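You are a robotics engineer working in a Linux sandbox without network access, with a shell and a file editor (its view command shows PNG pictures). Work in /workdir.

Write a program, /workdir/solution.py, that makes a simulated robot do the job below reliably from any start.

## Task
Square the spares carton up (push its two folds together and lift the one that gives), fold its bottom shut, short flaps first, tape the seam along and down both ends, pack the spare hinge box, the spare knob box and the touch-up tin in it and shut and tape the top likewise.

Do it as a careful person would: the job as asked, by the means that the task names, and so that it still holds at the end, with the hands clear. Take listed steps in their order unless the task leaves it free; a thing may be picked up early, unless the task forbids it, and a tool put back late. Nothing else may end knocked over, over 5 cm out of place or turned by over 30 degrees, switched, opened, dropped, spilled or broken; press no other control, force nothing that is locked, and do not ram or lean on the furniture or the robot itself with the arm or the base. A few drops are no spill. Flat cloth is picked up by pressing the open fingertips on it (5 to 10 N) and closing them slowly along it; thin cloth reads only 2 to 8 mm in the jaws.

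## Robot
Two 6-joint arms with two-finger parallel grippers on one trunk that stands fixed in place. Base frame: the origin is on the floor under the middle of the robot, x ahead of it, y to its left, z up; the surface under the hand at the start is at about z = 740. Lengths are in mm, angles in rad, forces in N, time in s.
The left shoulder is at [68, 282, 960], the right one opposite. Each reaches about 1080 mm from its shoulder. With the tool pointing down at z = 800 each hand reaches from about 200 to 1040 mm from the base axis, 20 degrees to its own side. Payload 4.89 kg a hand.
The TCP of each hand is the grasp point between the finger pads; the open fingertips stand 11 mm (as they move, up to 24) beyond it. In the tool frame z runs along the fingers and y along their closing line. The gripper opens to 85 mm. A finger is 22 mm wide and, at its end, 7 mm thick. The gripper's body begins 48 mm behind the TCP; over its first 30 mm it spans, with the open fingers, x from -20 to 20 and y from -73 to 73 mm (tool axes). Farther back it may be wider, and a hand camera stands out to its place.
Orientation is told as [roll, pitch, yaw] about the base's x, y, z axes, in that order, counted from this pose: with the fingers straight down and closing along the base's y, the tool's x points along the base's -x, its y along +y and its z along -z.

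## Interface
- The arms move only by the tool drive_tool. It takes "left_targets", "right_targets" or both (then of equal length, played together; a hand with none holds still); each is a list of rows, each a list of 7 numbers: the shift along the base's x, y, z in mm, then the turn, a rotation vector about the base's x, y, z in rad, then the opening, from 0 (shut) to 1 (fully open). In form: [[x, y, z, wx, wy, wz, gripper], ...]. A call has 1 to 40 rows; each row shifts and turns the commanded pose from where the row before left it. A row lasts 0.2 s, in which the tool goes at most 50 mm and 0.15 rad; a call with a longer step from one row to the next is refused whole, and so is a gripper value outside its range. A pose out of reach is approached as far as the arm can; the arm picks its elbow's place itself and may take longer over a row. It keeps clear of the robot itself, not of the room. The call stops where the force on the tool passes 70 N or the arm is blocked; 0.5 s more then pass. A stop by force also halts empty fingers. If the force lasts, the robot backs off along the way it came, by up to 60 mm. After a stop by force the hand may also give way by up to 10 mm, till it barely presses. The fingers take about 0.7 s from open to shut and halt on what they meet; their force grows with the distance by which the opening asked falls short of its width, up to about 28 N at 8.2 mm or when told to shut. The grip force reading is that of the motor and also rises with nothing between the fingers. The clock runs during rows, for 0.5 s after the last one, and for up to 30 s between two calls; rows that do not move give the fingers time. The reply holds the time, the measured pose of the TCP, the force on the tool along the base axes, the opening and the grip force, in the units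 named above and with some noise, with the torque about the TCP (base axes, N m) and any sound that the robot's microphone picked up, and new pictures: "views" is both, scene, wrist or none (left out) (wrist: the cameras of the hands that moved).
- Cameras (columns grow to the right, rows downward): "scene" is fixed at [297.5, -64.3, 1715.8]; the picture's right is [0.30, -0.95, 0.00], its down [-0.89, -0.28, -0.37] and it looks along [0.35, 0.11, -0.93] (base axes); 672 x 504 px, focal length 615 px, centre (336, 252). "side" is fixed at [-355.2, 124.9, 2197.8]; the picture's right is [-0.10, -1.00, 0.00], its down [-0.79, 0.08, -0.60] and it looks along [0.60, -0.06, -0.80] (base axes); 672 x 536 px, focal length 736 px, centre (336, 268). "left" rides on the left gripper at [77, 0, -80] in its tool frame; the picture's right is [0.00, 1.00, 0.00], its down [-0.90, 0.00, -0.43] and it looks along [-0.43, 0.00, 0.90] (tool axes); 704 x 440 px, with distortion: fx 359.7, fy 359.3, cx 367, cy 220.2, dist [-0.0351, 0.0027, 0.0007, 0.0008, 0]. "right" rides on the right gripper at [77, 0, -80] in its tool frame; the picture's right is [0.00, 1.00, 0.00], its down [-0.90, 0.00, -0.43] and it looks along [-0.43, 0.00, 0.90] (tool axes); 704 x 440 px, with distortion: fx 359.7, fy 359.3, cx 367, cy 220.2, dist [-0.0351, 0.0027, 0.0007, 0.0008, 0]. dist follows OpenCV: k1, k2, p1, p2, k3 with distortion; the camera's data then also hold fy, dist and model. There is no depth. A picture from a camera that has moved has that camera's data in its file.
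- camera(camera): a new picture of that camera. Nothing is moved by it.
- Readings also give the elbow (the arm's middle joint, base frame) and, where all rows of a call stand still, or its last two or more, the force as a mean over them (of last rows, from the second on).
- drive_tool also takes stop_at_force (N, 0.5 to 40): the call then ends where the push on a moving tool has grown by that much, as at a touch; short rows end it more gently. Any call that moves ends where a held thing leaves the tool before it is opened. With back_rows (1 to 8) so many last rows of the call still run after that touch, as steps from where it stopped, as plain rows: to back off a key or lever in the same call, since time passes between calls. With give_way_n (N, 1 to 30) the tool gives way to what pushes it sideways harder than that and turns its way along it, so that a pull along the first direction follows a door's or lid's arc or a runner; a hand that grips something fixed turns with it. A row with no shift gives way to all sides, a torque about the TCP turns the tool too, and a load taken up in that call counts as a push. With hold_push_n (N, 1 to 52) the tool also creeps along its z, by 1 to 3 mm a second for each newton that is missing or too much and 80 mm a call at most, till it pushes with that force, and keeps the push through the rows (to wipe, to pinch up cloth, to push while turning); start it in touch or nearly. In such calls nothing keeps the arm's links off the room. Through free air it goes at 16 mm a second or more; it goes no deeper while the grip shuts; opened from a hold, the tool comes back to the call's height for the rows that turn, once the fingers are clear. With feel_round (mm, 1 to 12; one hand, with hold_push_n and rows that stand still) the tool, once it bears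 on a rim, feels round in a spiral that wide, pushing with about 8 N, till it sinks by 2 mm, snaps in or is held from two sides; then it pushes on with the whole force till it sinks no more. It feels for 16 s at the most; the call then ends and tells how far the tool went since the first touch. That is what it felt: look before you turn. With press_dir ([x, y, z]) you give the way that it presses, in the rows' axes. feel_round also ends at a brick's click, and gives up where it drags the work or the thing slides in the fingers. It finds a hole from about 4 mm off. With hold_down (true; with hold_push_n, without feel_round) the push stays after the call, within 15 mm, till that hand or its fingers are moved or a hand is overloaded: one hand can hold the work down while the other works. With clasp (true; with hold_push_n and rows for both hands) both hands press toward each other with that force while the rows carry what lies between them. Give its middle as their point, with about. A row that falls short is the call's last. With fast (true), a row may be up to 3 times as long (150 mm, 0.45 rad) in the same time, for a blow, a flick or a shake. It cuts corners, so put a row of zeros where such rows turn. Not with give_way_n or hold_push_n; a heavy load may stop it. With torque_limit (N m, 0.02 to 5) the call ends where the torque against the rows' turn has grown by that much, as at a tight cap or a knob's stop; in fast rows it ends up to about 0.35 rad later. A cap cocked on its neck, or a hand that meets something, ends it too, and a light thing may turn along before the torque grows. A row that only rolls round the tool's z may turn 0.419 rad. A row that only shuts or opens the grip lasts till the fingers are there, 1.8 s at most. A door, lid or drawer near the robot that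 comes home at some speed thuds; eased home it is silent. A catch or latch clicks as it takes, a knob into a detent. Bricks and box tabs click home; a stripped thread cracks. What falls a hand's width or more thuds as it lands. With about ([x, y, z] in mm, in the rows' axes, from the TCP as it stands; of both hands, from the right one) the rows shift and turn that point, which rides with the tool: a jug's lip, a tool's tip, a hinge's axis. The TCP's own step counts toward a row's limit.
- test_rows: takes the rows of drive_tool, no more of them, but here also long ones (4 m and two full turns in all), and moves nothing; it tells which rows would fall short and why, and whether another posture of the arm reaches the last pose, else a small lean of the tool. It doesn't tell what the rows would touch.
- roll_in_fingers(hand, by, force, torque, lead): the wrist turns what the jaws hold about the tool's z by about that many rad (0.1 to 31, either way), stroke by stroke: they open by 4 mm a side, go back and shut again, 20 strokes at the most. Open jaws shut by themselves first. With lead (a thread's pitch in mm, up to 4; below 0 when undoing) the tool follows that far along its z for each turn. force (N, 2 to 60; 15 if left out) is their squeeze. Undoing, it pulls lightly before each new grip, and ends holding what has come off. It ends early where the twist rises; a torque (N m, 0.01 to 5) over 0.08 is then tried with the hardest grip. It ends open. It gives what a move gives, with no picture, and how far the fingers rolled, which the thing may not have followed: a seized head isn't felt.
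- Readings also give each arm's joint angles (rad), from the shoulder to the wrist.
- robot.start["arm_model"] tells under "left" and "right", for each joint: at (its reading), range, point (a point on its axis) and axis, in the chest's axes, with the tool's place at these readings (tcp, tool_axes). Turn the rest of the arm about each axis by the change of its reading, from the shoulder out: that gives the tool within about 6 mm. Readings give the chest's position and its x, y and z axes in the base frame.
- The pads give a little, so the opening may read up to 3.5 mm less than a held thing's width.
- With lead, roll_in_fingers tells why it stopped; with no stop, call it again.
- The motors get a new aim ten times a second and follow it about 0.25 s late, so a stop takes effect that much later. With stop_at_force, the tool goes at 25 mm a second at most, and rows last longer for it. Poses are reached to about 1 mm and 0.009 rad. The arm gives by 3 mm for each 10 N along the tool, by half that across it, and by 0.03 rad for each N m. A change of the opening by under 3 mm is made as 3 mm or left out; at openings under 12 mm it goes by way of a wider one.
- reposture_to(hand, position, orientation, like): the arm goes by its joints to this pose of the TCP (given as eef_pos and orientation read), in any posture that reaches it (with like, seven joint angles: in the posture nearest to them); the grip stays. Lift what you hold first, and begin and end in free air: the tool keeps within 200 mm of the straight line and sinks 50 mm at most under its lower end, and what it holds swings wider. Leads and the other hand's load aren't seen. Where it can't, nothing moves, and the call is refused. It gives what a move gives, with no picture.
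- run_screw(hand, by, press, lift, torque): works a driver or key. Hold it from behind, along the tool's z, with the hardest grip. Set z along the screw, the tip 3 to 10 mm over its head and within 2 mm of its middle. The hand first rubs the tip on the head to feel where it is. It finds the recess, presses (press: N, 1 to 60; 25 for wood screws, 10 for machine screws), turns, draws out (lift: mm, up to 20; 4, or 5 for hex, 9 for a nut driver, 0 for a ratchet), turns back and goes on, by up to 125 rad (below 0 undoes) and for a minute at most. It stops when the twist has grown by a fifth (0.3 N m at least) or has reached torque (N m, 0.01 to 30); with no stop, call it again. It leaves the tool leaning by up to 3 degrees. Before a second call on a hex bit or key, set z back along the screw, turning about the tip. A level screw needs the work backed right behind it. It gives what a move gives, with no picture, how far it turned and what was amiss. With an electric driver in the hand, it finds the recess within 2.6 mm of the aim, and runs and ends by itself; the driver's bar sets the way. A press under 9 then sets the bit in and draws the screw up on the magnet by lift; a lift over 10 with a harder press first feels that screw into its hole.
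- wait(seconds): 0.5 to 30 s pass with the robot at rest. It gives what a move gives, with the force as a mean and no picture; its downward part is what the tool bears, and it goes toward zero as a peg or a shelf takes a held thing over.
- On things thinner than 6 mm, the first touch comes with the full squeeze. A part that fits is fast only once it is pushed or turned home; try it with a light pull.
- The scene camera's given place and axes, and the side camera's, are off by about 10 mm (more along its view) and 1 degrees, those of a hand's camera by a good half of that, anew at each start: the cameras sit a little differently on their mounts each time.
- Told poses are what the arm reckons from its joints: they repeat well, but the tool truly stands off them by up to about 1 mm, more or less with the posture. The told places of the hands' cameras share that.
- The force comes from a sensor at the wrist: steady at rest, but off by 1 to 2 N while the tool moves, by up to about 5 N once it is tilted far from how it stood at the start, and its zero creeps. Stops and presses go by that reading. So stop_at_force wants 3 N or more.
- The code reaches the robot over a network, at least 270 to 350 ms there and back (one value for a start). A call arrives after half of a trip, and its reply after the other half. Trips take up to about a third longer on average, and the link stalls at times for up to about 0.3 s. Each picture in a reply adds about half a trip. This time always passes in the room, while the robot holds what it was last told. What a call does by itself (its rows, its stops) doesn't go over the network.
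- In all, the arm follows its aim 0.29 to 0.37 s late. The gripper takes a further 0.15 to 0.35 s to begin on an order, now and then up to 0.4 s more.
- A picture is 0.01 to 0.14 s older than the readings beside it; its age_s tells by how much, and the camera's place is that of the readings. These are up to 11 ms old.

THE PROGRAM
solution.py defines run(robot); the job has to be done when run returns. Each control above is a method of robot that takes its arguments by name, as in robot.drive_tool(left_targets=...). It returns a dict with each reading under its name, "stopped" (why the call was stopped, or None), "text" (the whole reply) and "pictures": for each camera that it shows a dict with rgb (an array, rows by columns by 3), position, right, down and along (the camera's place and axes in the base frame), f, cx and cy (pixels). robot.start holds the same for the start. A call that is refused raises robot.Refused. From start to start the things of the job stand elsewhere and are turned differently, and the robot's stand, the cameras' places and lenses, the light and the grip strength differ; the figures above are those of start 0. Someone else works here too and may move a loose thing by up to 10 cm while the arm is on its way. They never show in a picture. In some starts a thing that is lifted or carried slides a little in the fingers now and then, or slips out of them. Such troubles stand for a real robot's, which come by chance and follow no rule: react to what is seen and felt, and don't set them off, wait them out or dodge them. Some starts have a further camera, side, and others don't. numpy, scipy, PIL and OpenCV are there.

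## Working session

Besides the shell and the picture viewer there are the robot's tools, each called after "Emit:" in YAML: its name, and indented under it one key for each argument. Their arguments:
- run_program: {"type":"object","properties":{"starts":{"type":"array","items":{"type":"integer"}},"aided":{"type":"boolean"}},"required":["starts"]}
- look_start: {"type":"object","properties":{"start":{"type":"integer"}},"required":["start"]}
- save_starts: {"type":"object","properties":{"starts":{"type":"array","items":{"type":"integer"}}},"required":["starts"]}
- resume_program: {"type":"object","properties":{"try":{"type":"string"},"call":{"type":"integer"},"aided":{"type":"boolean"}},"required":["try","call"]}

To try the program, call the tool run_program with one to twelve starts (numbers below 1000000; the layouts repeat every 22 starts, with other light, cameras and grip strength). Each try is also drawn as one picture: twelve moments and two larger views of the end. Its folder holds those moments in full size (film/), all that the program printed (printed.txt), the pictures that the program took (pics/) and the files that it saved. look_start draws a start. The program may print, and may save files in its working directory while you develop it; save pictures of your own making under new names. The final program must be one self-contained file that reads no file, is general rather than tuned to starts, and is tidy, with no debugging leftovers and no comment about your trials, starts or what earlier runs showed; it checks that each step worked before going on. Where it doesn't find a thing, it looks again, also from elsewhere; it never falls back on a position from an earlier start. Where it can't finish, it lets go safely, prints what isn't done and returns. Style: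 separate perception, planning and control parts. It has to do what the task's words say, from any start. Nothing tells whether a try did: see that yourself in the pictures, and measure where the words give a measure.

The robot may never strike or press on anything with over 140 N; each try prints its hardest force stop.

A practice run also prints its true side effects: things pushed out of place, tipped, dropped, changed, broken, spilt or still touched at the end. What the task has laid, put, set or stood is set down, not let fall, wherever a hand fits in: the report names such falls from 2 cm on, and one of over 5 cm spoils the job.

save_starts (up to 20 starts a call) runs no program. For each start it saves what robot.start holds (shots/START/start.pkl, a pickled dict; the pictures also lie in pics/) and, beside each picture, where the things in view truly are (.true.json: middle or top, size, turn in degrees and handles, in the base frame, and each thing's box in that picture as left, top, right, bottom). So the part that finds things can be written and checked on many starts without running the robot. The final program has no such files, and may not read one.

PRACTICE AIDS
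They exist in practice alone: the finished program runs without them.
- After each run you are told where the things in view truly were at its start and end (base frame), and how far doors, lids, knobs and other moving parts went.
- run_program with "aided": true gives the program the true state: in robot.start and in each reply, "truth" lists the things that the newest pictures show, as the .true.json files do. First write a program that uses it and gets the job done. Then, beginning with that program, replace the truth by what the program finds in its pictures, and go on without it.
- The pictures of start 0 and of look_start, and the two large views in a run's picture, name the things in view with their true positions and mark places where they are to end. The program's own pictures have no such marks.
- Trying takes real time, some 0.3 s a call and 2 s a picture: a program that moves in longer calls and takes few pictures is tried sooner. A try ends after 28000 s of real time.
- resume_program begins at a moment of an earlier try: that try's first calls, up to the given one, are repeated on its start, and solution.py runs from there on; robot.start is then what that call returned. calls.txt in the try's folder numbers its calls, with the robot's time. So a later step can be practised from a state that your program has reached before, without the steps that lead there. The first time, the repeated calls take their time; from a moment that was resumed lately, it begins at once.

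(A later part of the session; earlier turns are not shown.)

Emit:
run_program:
  starts: [157,158,159,160,161,162,164,169,170,172]
  aided: true

```text
start 157: the program ran to its end; ended at 1227 s after 420 calls; force stops 0; side effects: none; picture: runs/049_start157/film.png
truly, at the start (base frame, mm): spares carton middle [670.0, -300.0, 742.0], turned -45.0 degrees; spare hinge box middle [544.0, 25.0, 760.0], turned 167.0 degrees; spares carton inside top [639.0, -332.0, 828.0], turned -45.0 degrees; spare knob box middle [535.0, -149.0, 760.0], turned 44.0 degrees; touch-up tin middle [621.0, 141.0, 761.0], turned -90.0 degrees; spares carton left bottom flap middle [582.0, -339.0, 749.0], turned to 0.0 degrees (shut 90.0, open 0.0); spares carton front bottom flap middle [604.0, -367.0, 742.0], turned to 0.0 degrees (shut 90.0, open 0.0); carton leaflet middle [882.0, -36.0, 873.0], turned -41.0 degrees; spares carton back bottom flap middle [724.0, -487.0, 752.0], turned to 0.0 degrees (shut 90.0, open 0.0); spares carton left wall middle [645.0, -275.0, 749.0], turned to 2.0 degrees (shut 90.0, open 0.0); spares carton right bottom flap middle [751.0, -509.0, 745.0], turned to -0.0 degrees (shut 90.0, open 0.0); spares carton back wall middle [790.0, -421.0, 752.0], turned to 178.0 degrees (shut 90.0, open 0.0); spares carton left top flap middle [709.0, -212.0, 749.0], turned to 0.0 degrees (shut 90.0, open 0.0); spares carton right wall middle [815.0, -446.0, 745.0], turned to 2.0 degrees (shut 90.0, open 0.0); spares carton front top flap middle [737.0, -234.0, 742.0], turned to 0.0 degrees (shut 90.0, open 0.0); spares carton back top flap middle [857.0, -354.0, 752.0], turned to 0.0 degrees (shut 90.0, open 0.0)
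truly, at the end (base frame, mm): spares carton middle [519.0, -225.0, 876.0], turned -48.0 degrees; spare hinge box middle [767.0, 294.0, 760.0], turned -44.0 degrees; spares carton inside top [583.0, -167.0, 921.0], turned -48.0 degrees; spare knob box middle [704.0, 229.0, 760.0], turned -44.0 degrees; touch-up tin middle [830.0, 360.0, 761.0], turned -131.0 degrees; spares carton right bottom flap middle [636.0, -225.0, 923.0], turned to 90.0 degrees (shut 90.0, open 0.0); spares carton right wall middle [665.0, -257.0, 876.0], turned to 89.8 degrees (shut 90.0, open 0.0); spares carton back bottom flap middle [616.0, -137.0, 927.0], turned to 90.3 degrees (shut 90.0, open 0.0); spares carton front bottom flap middle [551.0, -196.0, 927.0], turned to 90.1 degrees (shut 90.0, open 0.0); spares carton back wall middle [648.0, -108.0, 876.0], turned to 90.2 degrees (shut 90.0, open 0.0); spares carton left bottom flap middle [530.0, -108.0, 923.0], turned to 90.0 degrees (shut 90.0, open 0.0); spares carton right top flap middle [665.0, -257.0, 787.0], turned to 0.6 degrees (shut 90.0, open 0.0); spares carton left wall middle [501.0, -76.0, 876.0], turned to 89.8 degrees (shut 90.0, open 0.0); spares carton back top flap middle [647.0, -109.0, 783.0], turned to 0.5 degrees (shut 90.0, open 0.0); spares carton front top flap middle [519.0, -225.0, 783.0], turned to 0.1 degrees (shut 90.0, open 0.0); right bar cabinet top drawer middle [498.0, 643.0, 767.0], slid to 0.0 (shut 0.0, open 460.0)
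truly, parts that move: spares carton left bottom flap turns from 90 (shut) to 0 (open) degrees: 0 at the start, 0 to 163.6 on the way, 90 at the end; spares carton front bottom flap turns from 90 (shut) to 0 (open) degrees: 0 at the start, 0 to 90.3 on the way, 90.1 at the end; spares carton back bottom flap turns from 90 (shut) to 0 (open) degrees: 0 at the start, 0 to 90.3 on the way, 90.3 at the end; spares carton left wall turns from 90 (shut) to 0 (open) degrees: 2 at the start, 2 to 128.4 on the way, 89.8 at the end; spares carton right bottom flap turns from 90 (shut) to 0 (open) degrees: -0 at the start, -0 to 165 on the way, 90 at the end; spares carton back wall turns from 90 (shut) to 0 (open) degrees: 178 at the start, 51.6 to 178 on the way, 90.2 at the end; spares carton left top flap turns from 90 (shut) to 0 (open) degrees: 0 at the start, 0 to 0 on the way, -0 at the end; spares carton right wall turns from 90 (shut) to 0 (open) degrees: 2 at the start, 2 to 128.4 on the way, 89.8 at the end
Trouble in the step 'clear the working space': a held thing left the fingers. #55
Trouble in the step 'tape its bottom': a held thing left the fingers. #187
Trouble in the step 'tape its bottom': stopped in row 13 (right hand): the arm was blocked; the commanded pose is now the measured one. #242
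Trouble in the step 'tape its bottom': a held thing left the fingers. #367
Trouble in the step 'tape its bottom': the tape gun is out of reach. #408
Trouble in the step 'tape its bottom': the tape gun is out of reach. #412
Trouble in the step 'tape its bottom': the tape gun is out of reach. #416
Trouble in the step 'tape its bottom': the tape gun is out of reach. #420
GAVE UP at 7 tape its bottom
calls 420 real 1546

start 158: the program ran to its end; ended at 1335 s after 479 calls; force stops 0; side effects: none; picture: runs/049_start158/film.png
truly, at the start (base frame, mm): spares carton middle [696.0, -202.0, 742.0], turned -45.0 degrees; spare hinge box middle [491.0, -148.0, 760.0], turned 142.0 degrees; spares carton inside top [665.0, -233.0, 828.0], turned -45.0 degrees; spare knob box middle [450.0, 24.0, 760.0], turned 103.0 degrees; touch-up tin middle [611.0, -47.0, 761.0], turned -93.0 degrees; spares carton left bottom flap middle [608.0, -240.0, 749.0], turned to 0.0 degrees (shut 90.0, open 0.0); spares carton front bottom flap middle [630.0, -268.0, 742.0], turned to 0.0 degrees (shut 90.0, open 0.0); spares carton left top flap middle [735.0, -113.0, 749.0], turned to 0.0 degrees (shut 90.0, open 0.0); spares carton back bottom flap middle [750.0, -388.0, 752.0], turned to 0.0 degrees (shut 90.0, open 0.0); spares carton left wall middle [672.0, -177.0, 749.0], turned to 2.0 degrees (shut 90.0, open 0.0); spares carton front top flap middle [763.0, -135.0, 742.0], turned to 0.0 degrees (shut 90.0, open 0.0); spares carton right bottom flap middle [778.0, -410.0, 745.0], turned to -0.0 degrees (shut 90.0, open 0.0); carton leaflet middle [961.0, -57.0, 873.0], turned -45.0 degrees; spares carton back wall middle [817.0, -322.0, 752.0],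 turned to 178.0 degrees (shut 90.0, open 0.0); spares carton right wall middle [842.0, -347.0, 745.0], turned to 2.0 degrees (shut 90.0, open 0.0)
truly, at the end (base frame, mm): spares carton middle [645.0, -111.0, 792.0], turned -48.0 degrees; spare hinge box middle [554.0, -190.0, 763.0], turned 43.0 degrees; spares carton inside top [580.0, -169.0, 748.0], turned -48.0 degrees; spare knob box middle [555.0, -190.0, 803.0], turned 43.0 degrees; touch-up tin middle [616.0, -132.0, 764.0], turned -5.0 degrees; right bar cabinet top drawer middle [498.0, 643.0, 767.0], slid to 0.0 (shut 0.0, open 460.0)
truly, parts that move: spares carton left bottom flap turns from 90 (shut) to 0 (open) degrees: 0 at the start, 0 to 162.8 on the way, 89.7 at the end; spares carton front bottom flap turns from 90 (shut) to 0 (open) degrees: 0 at the start, 0 to 90.3 on the way, 90 at the end; spares carton left top flap turns from 90 (shut) to 0 (open) degrees: 0 at the start, 0 to 166.8 on the way, 90.9 at the end; spares carton back bottom flap turns from 90 (shut) to 0 (open) degrees: 0 at the start, 0 to 90.3 on the way, 90 at the end; spares carton left wall turns from 90 (shut) to 0 (open) degrees: 2 at the start, 2 to 128 on the way, 89.5 at the end; spares carton front top flap turns from 90 (shut) to 0 (open) degrees: 0 at the start, 0 to 90.3 on the way, 90.3 at the end; spares carton right bottom flap turns from 90 (shut) to 0 (open) degrees: -0 at the start, -0 to 165.6 on the way, 89.7 at the end; spares carton back wall turns from 90 (shut) to 0 (open) degrees: 178 at the start, 52 to 178 on the way, 90.5 at the end
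DONE
calls 479 real 1705

start 159: the program ran to its end; ended at 1316 s after 493 calls; force stops 0; side effects: none; picture: runs/049_start159/film.png
truly, at the start (base frame, mm): spares carton middle [705.0, -119.0, 742.0], turned -41.0 degrees; spare hinge box middle [477.0, -70.0, 760.0], turned 45.0 degrees; spares carton inside top [676.0, -152.0, 828.0], turned -41.0 degrees; spare knob box middle [566.0, 0.0, 760.0], turned -49.0 degrees; touch-up tin middle [616.0, 100.0, 761.0], turned -163.0 degrees; spares carton back bottom flap middle [772.0, -301.0, 752.0], turned to 0.0 degrees (shut 90.0, open 0.0); spares carton right bottom flap middle [801.0, -321.0, 745.0], turned to -0.0 degrees (shut 90.0, open 0.0); spares carton front bottom flap middle [644.0, -190.0, 742.0], turned to 0.0 degrees (shut 90.0, open 0.0); spares carton left bottom flap middle [620.0, -164.0, 749.0], turned to 0.0 degrees (shut 90.0, open 0.0); spares carton back wall middle [834.0, -230.0, 752.0], turned to 178.0 degrees (shut 90.0, open 0.0); spares carton right wall middle [860.0, -253.0, 745.0], turned to 2.0 degrees (shut 90.0, open 0.0); spares carton left top flap middle [737.0, -28.0, 749.0], turned to 0.0 degrees (shut 90.0, open 0.0); spares carton left wall middle [678.0, -96.0, 749.0], turned to 2.0 degrees (shut 90.0, open 0.0); spares carton front top flap middle [766.0, -48.0, 742.0], turned to 0.0 degrees (shut 90.0, open 0.0)
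truly, at the end (base frame, mm): spares carton middle [641.0, -37.0, 792.0], turned -37.0 degrees; spare hinge box middle [569.0, -131.0, 763.0], turned 53.0 degrees; spares carton inside top [588.0, -106.0, 748.0], turned -37.0 degrees; spare knob box middle [568.0, -133.0, 803.0], turned -127.0 degrees; touch-up tin middle [620.0, -65.0, 764.0], turned -126.0 degrees; right bar cabinet top drawer middle [533.0, 678.0, 767.0], slid to 0.0 (shut 0.0, open 460.0)
truly, parts that move: spares carton back bottom flap turns from 90 (shut) to 0 (open) degrees: 0 at the start, 0 to 90.3 on the way, 90 at the end; spares carton right bottom flap turns from 90 (shut) to 0 (open) degrees: -0 at the start, -0 to 164.5 on the way, 89.7 at the end; spares carton front bottom flap turns from 90 (shut) to 0 (open) degrees: 0 at the start, 0 to 90.3 on the way, 90 at the end; spares carton left bottom flap turns from 90 (shut) to 0 (open) degrees: 0 at the start, 0 to 163.1 on the way, 89.7 at the end; spares carton back wall turns from 90 (shut) to 0 (open) degrees: 178 at the start, 52.6 to 178 on the way, 91.3 at the end; spares carton right wall turns from 90 (shut) to 0 (open) degrees: 2 at the start, 2 to 127.4 on the way, 88.7 at the end; spares carton left top flap turns from 90 (shut) to 0 (open) degrees: 0 at the start, 0 to 165.4 on the way, 90 at the end; spares carton left wall turns from 90 (shut) to 0 (open) degrees: 2 at the start, 2 to 127.4 on the way, 88.7 at the end
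DONE
calls 493 real 1696

start 160: the program ran to its end; ended at 1629 s after 558 calls; force stops 0; side effects: none; picture: runs/049_start160/film.png
truly, at the start (base frame, mm): spares carton middle [646.0, -124.0, 742.0], turned -23.0 degrees; spare hinge box middle [476.0, 32.0, 760.0], turned -77.0 degrees; spares carton inside top [629.0, -165.0, 828.0], turned -23.0 degrees; spare knob box middle [616.0, 238.0, 760.0], turned 131.0 degrees; touch-up tin middle [740.0, 105.0, 761.0], turned 163.0 degrees; spares carton back bottom flap middle [765.0, -277.0, 752.0], turned to 0.0 degrees (shut 90.0, open 0.0); spares carton right bottom flap middle [799.0, -287.0, 745.0], turned to -0.0 degrees (shut 90.0, open 0.0); spares carton back wall middle [802.0, -190.0, 752.0], turned to 178.0 degrees (shut 90.0, open 0.0); spares carton front bottom flap middle [609.0, -210.0, 742.0], turned to 0.0 degrees (shut 90.0, open 0.0); spares carton left top flap middle [649.0, -27.0, 749.0], turned to 0.0 degrees (shut 90.0, open 0.0); spares carton right wall middle [835.0, -204.0, 745.0], turned to 2.0 degrees (shut 90.0, open 0.0); spares carton left bottom flap middle [578.0, -193.0, 749.0], turned to 0.0 degrees (shut 90.0, open 0.0); spares carton front top flap middle [683.0, -37.0, 742.0], turned to 0.0 degrees (shut 90.0, open 0.0); spares carton left wall middle [614.0, -110.0, 749.0], turned to 2.0 degrees (shut 90.0, open 0.0); spares carton back top flap middle [839.0, -104.0, 752.0], turned to 0.0 degrees (shut 90.0, open 0.0); spares carton right top flap middle [870.0, -121.0, 745.0], turned to -0.0 degrees (shut 90.0, open 0.0)
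truly, at the end (base frame, mm): spares carton middle [656.0, 18.0, 792.0], turned -37.0 degrees; spare hinge box middle [582.0, -76.0, 764.0], turned -127.0 degrees; spares carton inside top [603.0, -51.0, 748.0], turned -37.0 degrees; spare knob box middle [581.0, -77.0, 804.0], turned -127.0 degrees; touch-up tin middle [631.0, -9.0, 765.0], turned -156.0 degrees; spares carton right top flap middle [700.0, -125.0, 882.0], turned to -0.0 degrees (shut 90.0, open 0.0); spares carton back top flap middle [551.0, -119.0, 886.0], turned to 1.1 degrees (shut 90.0, open 0.0); spares carton front top flap middle [656.0, 18.0, 886.0], turned to 0.7 degrees (shut 90.0, open 0.0); spares carton right wall middle [700.0, -125.0, 792.0], turned to 89.7 degrees (shut 90.0, open 0.0); spares carton back wall middle [551.0, -120.0, 792.0], turned to 90.3 degrees (shut 90.0, open 0.0); spares carton right bottom flap middle [666.0, -99.0, 746.0], turned to 89.9 degrees (shut 90.0, open 0.0); spares carton left top flap middle [507.0, 23.0, 882.0], turned to 0.0 degrees (shut 90.0, open 0.0); spares carton back bottom flap middle [577.0, -86.0, 742.0], turned to 90.1 degrees (shut 90.0, open 0.0); spares carton front bottom flap middle [630.0, -16.0, 742.0], turned to 90.1 degrees (shut 90.0, open 0.0); spares carton left wall middle [507.0, 23.0, 792.0], turned to 89.7 degrees (shut 90.0, open 0.0); spares carton left bottom flap middle [541.0, -3.0, 746.0], turned to 89.9 degrees (shut 90.0, open 0.0)
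truly, parts that move: spares carton back bottom flap turns from 90 (shut) to 0 (open) degrees: 0 at the start, 0 to 90.3 on the way, 90.1 at the end; spares carton right bottom flap turns from 90 (shut) to 0 (open) degrees: -0 at the start, -0 to 166 on the way, 89.9 at the end; spares carton back wall turns from 90 (shut) to 0 (open) degrees: 178 at the start, 52 to 178 on the way, 90.3 at the end; spares carton front bottom flap turns from 90 (shut) to 0 (open) degrees: 0 at the start, 0 to 90.3 on the way, 90.1 at the end; spares carton left top flap turns from 90 (shut) to 0 (open) degrees: 0 at the start, 0 to 0 on the way, 0 at the end; spares carton right wall turns from 90 (shut) to 0 (open) degrees: 2 at the start, 2 to 128 on the way, 89.7 at the end; spares carton left bottom flap turns from 90 (shut) to 0 (open) degrees: 0 at the start, 0 to 161.7 on the way, 89.9 at the end; spares carton front top flap turns from 90 (shut) to 0 (open) degrees: 0 at the start, 0 to 0.9 on the way, 0.7 at the end
Trouble in the step 'clear the working space': a held thing left the fingers. #59
Trouble in the step 'pack the touch-up tin': the touch-up tin is not seen at its place in the carton. #366
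Trouble in the step 'pack the touch-up tin': the touch-up tin was not found. #414
Trouble in the step 'pack the touch-up tin': the touch-up tin was not found. #462
Trouble in the step 'pack the touch-up tin': the touch-up tin was not found. #510
Trouble in the step 'pack the touch-up tin': the touch-up tin was not found. #558
GAVE UP at 12 pack the touch-up tin
calls 558 real 1815

start 161: the program ran to its end; ended at 1656 s after 585 calls; force stops 0; side effects: none; picture: runs/049_start161/film.png
truly, at the start (base frame, mm): spares carton middle [718.0, -85.0, 742.0], turned -66.0 degrees; spare hinge box middle [429.0, 63.0, 760.0], turned 24.0 degrees; spares carton inside top [678.0, -103.0, 828.0], turned -66.0 degrees; spare knob box middle [543.0, 98.0, 760.0], turned -50.0 degrees; touch-up tin middle [552.0, 228.0, 761.0], turned -160.0 degrees; spares carton back bottom flap middle [702.0, -279.0, 752.0], turned to 0.0 degrees (shut 90.0, open 0.0); spares carton back wall middle [788.0, -240.0, 752.0], turned to 178.0 degrees (shut 90.0, open 0.0); spares carton front bottom flap middle [633.0, -123.0, 742.0], turned to 0.0 degrees (shut 90.0, open 0.0); spares carton left bottom flap middle [622.0, -90.0, 749.0], turned to 0.0 degrees (shut 90.0, open 0.0); carton leaflet middle [918.0, 128.0, 873.0], turned -45.0 degrees; spares carton left wall middle [704.0, -53.0, 749.0], turned to 2.0 degrees (shut 90.0, open 0.0); spares carton back top flap middle [873.0, -202.0, 752.0], turned to 0.0 degrees (shut 90.0, open 0.0); spares carton front top flap middle [804.0, -47.0, 742.0], turned to 0.0 degrees (shut 90.0, open 0.0); spares carton left top flap middle [786.0, -16.0, 749.0], turned to 0.0 degrees (shut 90.0, open 0.0)
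truly, at the end (base frame, mm): spares carton middle [661.0, 11.0, 792.0], turned -38.0 degrees; spare hinge box middle [591.0, -83.0, 763.0], turned -127.0 degrees; spares carton inside top [608.0, -57.0, 748.0], turned -38.0 degrees; spare knob box middle [588.0, -82.0, 803.0], turned 53.0 degrees; touch-up tin middle [642.0, -18.0, 764.0], turned -117.0 degrees
truly, parts that move: spares carton back bottom flap turns from 90 (shut) to 0 (open) degrees: 0 at the start, 0 to 90.3 on the way, 90 at the end; spares carton back wall turns from 90 (shut) to 0 (open) degrees: 178 at the start, 50.6 to 178 on the way, 90.7 at the end; spares carton front bottom flap turns from 90 (shut) to 0 (open) degrees: 0 at the start, 0 to 90.3 on the way, 90 at the end; spares carton left bottom flap turns from 90 (shut) to 0 (open) degrees: 0 at the start, 0 to 161 on the way, 89.7 at the end; spares carton left wall turns from 90 (shut) to 0 (open) degrees: 2 at the start, 2 to 129.4 on the way, 89.3 at the end; spares carton back top flap turns from 90 (shut) to 0 (open) degrees: 0 at the start, 0 to 90.3 on the way, 90.1 at the end; spares carton front top flap turns from 90 (shut) to 0 (open) degrees: 0 at the start, -0.1 to 90.3 on the way, 90.3 at the end; spares carton left top flap turns from 90 (shut) to 0 (open) degrees: 0 at the start, 0 to 162.6 on the way, 90 at the end
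Trouble in the step 'clear the working space': a held thing left the fingers. #46
Trouble in the step 'tape its top': a held thing left the fingers. #412
Trouble in the step 'tape its top': a fallen thing is not between the fingers. #438
Trouble in the step 'tape its top': the tape gun does not lie at its place. #566
DONE
calls 585 real 1953

start 162: the program ran to its end; ended at 1343 s after 481 calls; force stops 0; side effects: none; picture: runs/049_start162/film.png
truly, at the start (base frame, mm): spares carton middle [732.0, -95.0, 742.0], turned -45.0 degrees; spare hinge box middle [530.0, 52.0, 760.0], turned -56.0 degrees; spares carton inside top [700.0, -127.0, 828.0], turned -45.0 degrees; spare knob box middle [651.0, 81.0, 760.0], turned -147.0 degrees; touch-up tin middle [402.0, 2.0, 761.0], turned -128.0 degrees; spares carton back bottom flap middle [786.0, -282.0, 752.0], turned to 0.0 degrees (shut 90.0, open 0.0); spares carton front bottom flap middle [666.0, -162.0, 742.0], turned to 0.0 degrees (shut 90.0, open 0.0); spares carton left bottom flap middle [643.0, -134.0, 749.0], turned to 0.0 degrees (shut 90.0, open 0.0); spares carton right bottom flap middle [813.0, -304.0, 745.0], turned to -0.0 degrees (shut 90.0, open 0.0); spares carton left top flap middle [771.0, -7.0, 749.0], turned to 0.0 degrees (shut 90.0, open 0.0); spares carton left wall middle [707.0, -71.0, 749.0], turned to 2.0 degrees (shut 90.0, open 0.0); spares carton back wall middle [852.0, -216.0, 752.0], turned to 178.0 degrees (shut 90.0, open 0.0)
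truly, at the end (base frame, mm): spares carton middle [656.0, 19.0, 792.0], turned -38.0 degrees; spare hinge box middle [583.0, -73.0, 763.0], turned -128.0 degrees; spares carton inside top [603.0, -50.0, 748.0], turned -38.0 degrees; spare knob box middle [583.0, -74.0, 803.0], turned 53.0 degrees; touch-up tin middle [634.0, -9.0, 764.0], turned -31.0 degrees
truly, parts that move: spares carton back bottom flap turns from 90 (shut) to 0 (open) degrees: 0 at the start, 0 to 90.3 on the way, 90 at the end; spares carton front bottom flap turns from 90 (shut) to 0 (open) degrees: 0 at the start, 0 to 90.3 on the way, 90 at the end; spares carton left bottom flap turns from 90 (shut) to 0 (open) degrees: 0 at the start, 0 to 164 on the way, 89.7 at the end; spares carton right bottom flap turns from 90 (shut) to 0 (open) degrees: -0 at the start, -0 to 163.9 on the way, 89.7 at the end; spares carton left top flap turns from 90 (shut) to 0 (open) degrees: 0 at the start, 0 to 165.2 on the way, 90.1 at the end; spares carton left wall turns from 90 (shut) to 0 (open) degrees: 2 at the start, 2 to 128.2 on the way, 89.2 at the end; spares carton back wall turns from 90 (shut) to 0 (open) degrees: 178 at the start, 51.8 to 178 on the way, 90.8 at the end; spares carton front top flap turns from 90 (shut) to 0 (open) degrees: 0 at the start, -0.4 to 90.3 on the way, 90.3 at the end
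DONE
calls 481 real 1699

start 164: the program ran to its end; ended at 1483 s after 539 calls; force stops 0; side effects: none; picture: runs/049_start164/film.png
truly, at the start (base frame, mm): spares carton middle [739.0, -117.0, 742.0], turned -64.0 degrees; spare hinge box middle [398.0, -10.0, 760.0], turned -178.0 degrees; spares carton inside top [699.0, -137.0, 828.0], turned -64.0 degrees; spare knob box middle [488.0, -85.0, 760.0], turned -174.0 degrees; touch-up tin middle [607.0, 209.0, 761.0], turned -160.0 degrees; spares carton front bottom flap middle [655.0, -158.0, 742.0], turned to 0.0 degrees (shut 90.0, open 0.0); spares carton left bottom flap middle [643.0, -125.0, 749.0], turned to 0.0 degrees (shut 90.0, open 0.0); spares carton back bottom flap middle [728.0, -311.0, 752.0], turned to 0.0 degrees (shut 90.0, open 0.0); spares carton left wall middle [724.0, -86.0, 749.0], turned to 2.0 degrees (shut 90.0, open 0.0); spares carton back wall middle [813.0, -270.0, 752.0], turned to 178.0 degrees (shut 90.0, open 0.0); spares carton left top flap middle [805.0, -47.0, 749.0], turned to 0.0 degrees (shut 90.0, open 0.0); spares carton front top flap middle [824.0, -77.0, 742.0], turned to 0.0 degrees (shut 90.0, open 0.0); spares carton back top flap middle [897.0, -230.0, 752.0], turned to 0.0 degrees (shut 90.0, open 0.0)
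truly, at the end (base frame, mm): spares carton middle [644.0, -44.0, 792.0], turned -36.0 degrees; spare hinge box middle [572.0, -142.0, 763.0], turned 54.0 degrees; spares carton inside top [592.0, -113.0, 748.0], turned -36.0 degrees; spare knob box middle [572.0, -139.0, 803.0], turned -126.0 degrees; touch-up tin middle [622.0, -73.0, 764.0], turned -118.0 degrees
truly, parts that move: spares carton front bottom flap turns from 90 (shut) to 0 (open) degrees: 0 at the start, 0 to 90.3 on the way, 90 at the end; spares carton left bottom flap turns from 90 (shut) to 0 (open) degrees: 0 at the start, 0 to 164.3 on the way, 89.7 at the end; spares carton back bottom flap turns from 90 (shut) to 0 (open) degrees: 0 at the start, 0 to 90.3 on the way, 90 at the end; spares carton left wall turns from 90 (shut) to 0 (open) degrees: 2 at the start, 2 to 128 on the way, 89.4 at the end; spares carton back wall turns from 90 (shut) to 0 (open) degrees: 178 at the start, 52 to 178 on the way, 90.6 at the end; spares carton left top flap turns from 90 (shut) to 0 (open) degrees: 0 at the start, 0 to 164.5 on the way, 90 at the end; spares carton front top flap turns from 90 (shut) to 0 (open) degrees: 0 at the start, 0 to 90.3 on the way, 90.3 at the end; spares carton back top flap turns from 90 (shut) to 0 (open) degrees: 0 at the start, 0 to 90.3 on the way, 90.1 at the end
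Trouble in the step 'clear the working space': a held thing left the fingers. #58
Trouble in the step 'clear the working space': a held thing left the fingers. #94
DONE
calls 539 real 1810

start 169: the program ran to its end; ended at 1890 s after 655 calls; force stops 0; side effects: none; picture: runs/049_start169/film.png
truly, at the start (base frame, mm): spares carton middle [780.0, -153.0, 742.0], turned -60.0 degrees; spare hinge box middle [750.0, 135.0, 760.0], turned 69.0 degrees; spares carton inside top [742.0, -176.0, 828.0], turned -60.0 degrees; spare knob box middle [529.0, 77.0, 760.0], turned 148.0 degrees; touch-up tin middle [592.0, -27.0, 761.0], turned -39.0 degrees; spares carton front bottom flap middle [699.0, -201.0, 742.0], turned to 0.0 degrees (shut 90.0, open 0.0); spares carton left bottom flap middle [685.0, -168.0, 749.0], turned to 0.0 degrees (shut 90.0, open 0.0); spares carton back bottom flap middle [784.0, -347.0, 752.0], turned to 0.0 degrees (shut 90.0, open 0.0); spares carton right bottom flap middle [805.0, -376.0, 745.0], turned to -0.0 degrees (shut 90.0, open 0.0); spares carton left wall middle [763.0, -123.0, 749.0], turned to 2.0 degrees (shut 90.0, open 0.0); spares carton back wall middle [866.0, -300.0, 752.0], turned to 178.0 degrees (shut 90.0, open 0.0); spares carton right wall middle [883.0, -331.0, 745.0], turned to 2.0 degrees (shut 90.0, open 0.0); spares carton left top flap middle [840.0, -78.0, 749.0], turned to 0.0 degrees (shut 90.0, open 0.0); spares carton front top flap middle [861.0, -106.0, 742.0], turned to 0.0 degrees (shut 90.0, open 0.0); spares carton back top flap middle [947.0, -253.0, 752.0], turned to 0.0 degrees (shut 90.0, open 0.0)
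truly, at the end (base frame, mm): spares carton middle [636.0, 42.0, 792.0], turned -38.0 degrees; spare hinge box middle [566.0, -52.0, 764.0], turned -127.0 degrees; spares carton inside top [583.0, -26.0, 748.0], turned -38.0 degrees; spare knob box middle [563.0, -52.0, 804.0], turned 53.0 degrees; touch-up tin middle [617.0, 17.0, 765.0], turned 37.0 degrees; spares carton right top flap middle [680.0, -102.0, 882.0], turned to 0.0 degrees (shut 90.0, open 0.0); spares carton back top flap middle [532.0, -96.0, 886.0], turned to 1.2 degrees (shut 90.0, open 0.0); spares carton right wall middle [680.0, -102.0, 792.0], turned to 88.8 degrees (shut 90.0, open 0.0); spares carton front top flap middle [636.0, 42.0, 886.0], turned to 0.8 degrees (shut 90.0, open 0.0); spares carton right bottom flap middle [645.0, -76.0, 746.0], turned to 89.9 degrees (shut 90.0, open 0.0); spares carton back wall middle [532.0, -97.0, 792.0], turned to 91.2 degrees (shut 90.0, open 0.0); spares carton back bottom flap middle [558.0, -63.0, 742.0], turned to 90.1 degrees (shut 90.0, open 0.0); carton leaflet middle [1018.0, -1.0, 873.0], turned -49.0 degrees; spares carton left top flap middle [488.0, 48.0, 882.0], turned to -0.0 degrees (shut 90.0, open 0.0); spares carton front bottom flap middle [609.0, 8.0, 742.0], turned to 90.1 degrees (shut 90.0, open 0.0)
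truly, parts that move: spares carton front bottom flap turns from 90 (shut) to 0 (open) degrees: 0 at the start, 0 to 90.3 on the way, 90.1 at the end; spares carton left bottom flap turns from 90 (shut) to 0 (open) degrees: 0 at the start, 0 to 164.2 on the way, 89.9 at the end; spares carton back bottom flap turns from 90 (shut) to 0 (open) degrees: 0 at the start, 0 to 90.3 on the way, 90.1 at the end; spares carton right bottom flap turns from 90 (shut) to 0 (open) degrees: -0 at the start, -0 to 163.6 on the way, 89.9 at the end; spares carton left wall turns from 90 (shut) to 0 (open) degrees: 2 at the start, 2 to 128.2 on the way, 88.8 at the end; spares carton back wall turns from 90 (shut) to 0 (open) degrees: 178 at the start, 51.8 to 178 on the way, 91.2 at the end; spares carton right wall turns from 90 (shut) to 0 (open) degrees: 2 at the start, 2 to 128.2 on the way, 88.8 at the end; spares carton left top flap turns from 90 (shut) to 0 (open) degrees: 0 at the start, 0 to 0 on the way, -0 at the end
Trouble in the step 'clear the working space': a held thing left the fingers. #44
Trouble in the step 'clear the working space': a held thing left the fingers. #68
Trouble in the step 'pack the spare hinge box': a held thing left the fingers. #364
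Trouble in the step 'pack the touch-up tin': the touch-up tin is not seen at its place in the carton. #450
Trouble in the step 'pack the touch-up tin': the touch-up tin was not found. #502
Trouble in the step 'pack the touch-up tin': the touch-up tin was not found. #554
Trouble in the step 'pack the touch-up tin': the touch-up tin was not found. #606
Trouble in the step 'pack the touch-up tin': the touch-up tin was not found. #655
GAVE UP at 12 pack the touch-up tin
calls 655 real 1991

start 170: the program ran to its end; ended at 1610 s after 564 calls; force stops 0; side effects: none; picture: runs/049_start170/film.png
truly, at the start (base frame, mm): spares carton middle [721.0, -267.0, 742.0], turned -45.0 degrees; spare hinge box middle [527.0, -114.0, 760.0], turned 103.0 degrees; spares carton inside top [690.0, -299.0, 828.0], turned -45.0 degrees; spare knob box middle [607.0, -5.0, 760.0], turned 142.0 degrees; touch-up tin middle [728.0, 52.0, 761.0], turned 46.0 degrees; spares carton left bottom flap middle [633.0, -306.0, 749.0], turned to 0.0 degrees (shut 90.0, open 0.0); spares carton front bottom flap middle [656.0, -334.0, 742.0], turned to 0.0 degrees (shut 90.0, open 0.0); spares carton left wall middle [696.0, -242.0, 749.0], turned to 2.0 degrees (shut 90.0, open 0.0); spares carton back bottom flap middle [776.0, -453.0, 752.0], turned to 0.0 degrees (shut 90.0, open 0.0); spares carton left top flap middle [760.0, -178.0, 749.0], turned to 0.0 degrees (shut 90.0, open 0.0)
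truly, at the end (base frame, mm): spares carton middle [635.0, -29.0, 792.0], turned -37.0 degrees; spare hinge box middle [570.0, -124.0, 764.0], turned 54.0 degrees; spares carton inside top [583.0, -98.0, 748.0], turned -37.0 degrees; spare knob box middle [568.0, -125.0, 804.0], turned 54.0 degrees; touch-up tin middle [614.0, -60.0, 765.0], turned 85.0 degrees; spares carton right top flap middle [682.0, -172.0, 882.0], turned to -0.0 degrees (shut 90.0, open 0.0); spares carton back top flap middle [535.0, -170.0, 886.0], turned to 1.0 degrees (shut 90.0, open 0.0); spares carton right wall middle [682.0, -173.0, 792.0], turned to 88.6 degrees (shut 90.0, open 0.0); spares carton front top flap middle [635.0, -29.0, 886.0], turned to 0.9 degrees (shut 90.0, open 0.0); spares carton right bottom flap middle [647.0, -147.0, 746.0], turned to 89.9 degrees (shut 90.0, open 0.0); spares carton back wall middle [534.0, -170.0, 792.0], turned to 91.4 degrees (shut 90.0, open 0.0); spares carton back bottom flap middle [560.0, -136.0, 742.0], turned to 90.1 degrees (shut 90.0, open 0.0); spares carton left top flap middle [487.0, -27.0, 882.0], turned to 0.0 degrees (shut 90.0, open 0.0); spares carton front bottom flap middle [609.0, -63.0, 742.0], turned to 90.1 degrees (shut 90.0, open 0.0); carton leaflet middle [1038.0, -44.0, 873.0], turned -38.0 degrees; right bar cabinet top drawer middle [568.0, 643.0, 767.0], slid to 0.0 (shut 0.0, open 460.0)
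truly, parts that move: spares carton left bottom flap turns from 90 (shut) to 0 (open) degrees: 0 at the start, 0 to 163.5 on the way, 89.9 at the end; spares carton front bottom flap turns from 90 (shut) to 0 (open) degrees: 0 at the start, 0 to 90.3 on the way, 90.1 at the end; spares carton left wall turns from 90 (shut) to 0 (open) degrees: 2 at the start, 2 to 127.8 on the way, 88.6 at the end; spares carton back bottom flap turns from 90 (shut) to 0 (open) degrees: 0 at the start, 0 to 90.3 on the way, 90.1 at the end; spares carton left top flap turns from 90 (shut) to 0 (open) degrees: 0 at the start, 0 to 0 on the way, 0 at the end; right bar cabinet top drawer slides from 0 (shut) to 460 (open) mm: 0 at the start, 0 to 0 on the way, 0 at the end; spares carton front top flap turns from 90 (shut) to 0 (open) degrees: 0 at the start, 0 to 1.2 on the way, 0.9 at the end; spares carton back top flap turns from 90 (shut) to 0 (open) degrees: 0 at the start, 0 to 1.5 on the way, 1 at the end
Trouble in the step 'pack the touch-up tin': the touch-up tin is not seen at its place in the carton. #368
Trouble in the step 'pack the touch-up tin': the touch-up tin was not found. #417
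Trouble in the step 'pack the touch-up tin': the touch-up tin was not found. #466
Trouble in the step 'pack the touch-up tin': the touch-up tin was not found. #515
Trouble in the step 'pack the touch-up tin': the touch-up tin was not found. #564
GAVE UP at 12 pack the touch-up tin
calls 564 real 1794

start 172: the program ran to its end; ended at 1639 s after 599 calls; force stops 0; side effects: none; picture: runs/049_start172/film.png
truly, at the start (base frame, mm): spares carton middle [679.0, -196.0, 742.0], turned -38.0 degrees; spare hinge box middle [687.0, 110.0, 760.0], turned -47.0 degrees; spares carton inside top [652.0, -231.0, 828.0], turned -38.0 degrees; spare knob box middle [541.0, 41.0, 760.0], turned -96.0 degrees; touch-up tin middle [466.0, -71.0, 761.0], turned 45.0 degrees; spares carton front bottom flap middle [621.0, -270.0, 742.0], turned to 0.0 degrees (shut 90.0, open 0.0); spares carton left bottom flap middle [596.0, -245.0, 749.0], turned to 0.0 degrees (shut 90.0, open 0.0); spares carton back bottom flap middle [755.0, -374.0, 752.0], turned to 0.0 degrees (shut 90.0, open 0.0); spares carton right bottom flap middle [785.0, -393.0, 745.0], turned to -0.0 degrees (shut 90.0, open 0.0); spares carton left wall middle [651.0, -174.0, 749.0], turned to 2.0 degrees (shut 90.0, open 0.0); spares carton back wall middle [813.0, -300.0, 752.0], turned to 178.0 degrees (shut 90.0, open 0.0); spares carton right wall middle [841.0, -322.0, 745.0], turned to 2.0 degrees (shut 90.0, open 0.0); spares carton left top flap middle [707.0, -103.0, 749.0], turned to 0.0 degrees (shut 90.0, open 0.0); spares carton front top flap middle [737.0, -122.0, 742.0], turned to 0.0 degrees (shut 90.0, open 0.0); spares carton back top flap middle [871.0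, -226.0, 752.0], turned to 0.0 degrees (shut 90.0, open 0.0); spares carton right top flap middle [896.0, -251.0, 745.0], turned to -0.0 degrees (shut 90.0, open 0.0)
truly, at the end (base frame, mm): spares carton middle [634.0, 43.0, 792.0], turned -37.0 degrees; spare hinge box middle [561.0, -51.0, 763.0], turned -126.0 degrees; spares carton inside top [582.0, -26.0, 748.0], turned -37.0 degrees; spare knob box middle [561.0, -51.0, 803.0], turned -127.0 degrees; touch-up tin middle [613.0, 17.0, 764.0], turned 117.0 degrees
truly, parts that move: spares carton front bottom flap turns from 90 (shut) to 0 (open) degrees: 0 at the start, 0 to 90.3 on the way, 90 at the end; spares carton left bottom flap turns from 90 (shut) to 0 (open) degrees: 0 at the start, 0 to 162.7 on the way, 89.7 at the end; spares carton back bottom flap turns from 90 (shut) to 0 (open) degrees: 0 at the start, 0 to 90.3 on the way, 90 at the end; spares carton right bottom flap turns from 90 (shut) to 0 (open) degrees: -0 at the start, -0 to 164.7 on the way, 89.7 at the end; spares carton left wall turns from 90 (shut) to 0 (open) degrees: 2 at the start, 2 to 127.9 on the way, 89.5 at the end; spares carton back wall turns from 90 (shut) to 0 (open) degrees: 178 at the start, 52.1 to 178 on the way, 90.5 at the end; spares carton right wall turns from 90 (shut) to 0 (open) degrees: 2 at the start, 2 to 127.9 on the way, 89.5 at the end; spares carton left top flap turns from 90 (shut) to 0 (open) degrees: 0 at the start, 0 to 165.2 on the way, 90 at the end
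Trouble in the step 'tape its bottom': a held thing left the fingers. #249
Trouble in the step 'pack the spare knob box': a held thing left the fingers. #371
Trouble in the step 'pack the touch-up tin': a held thing left the fingers. #439
DONE
calls 599 real 1953
```

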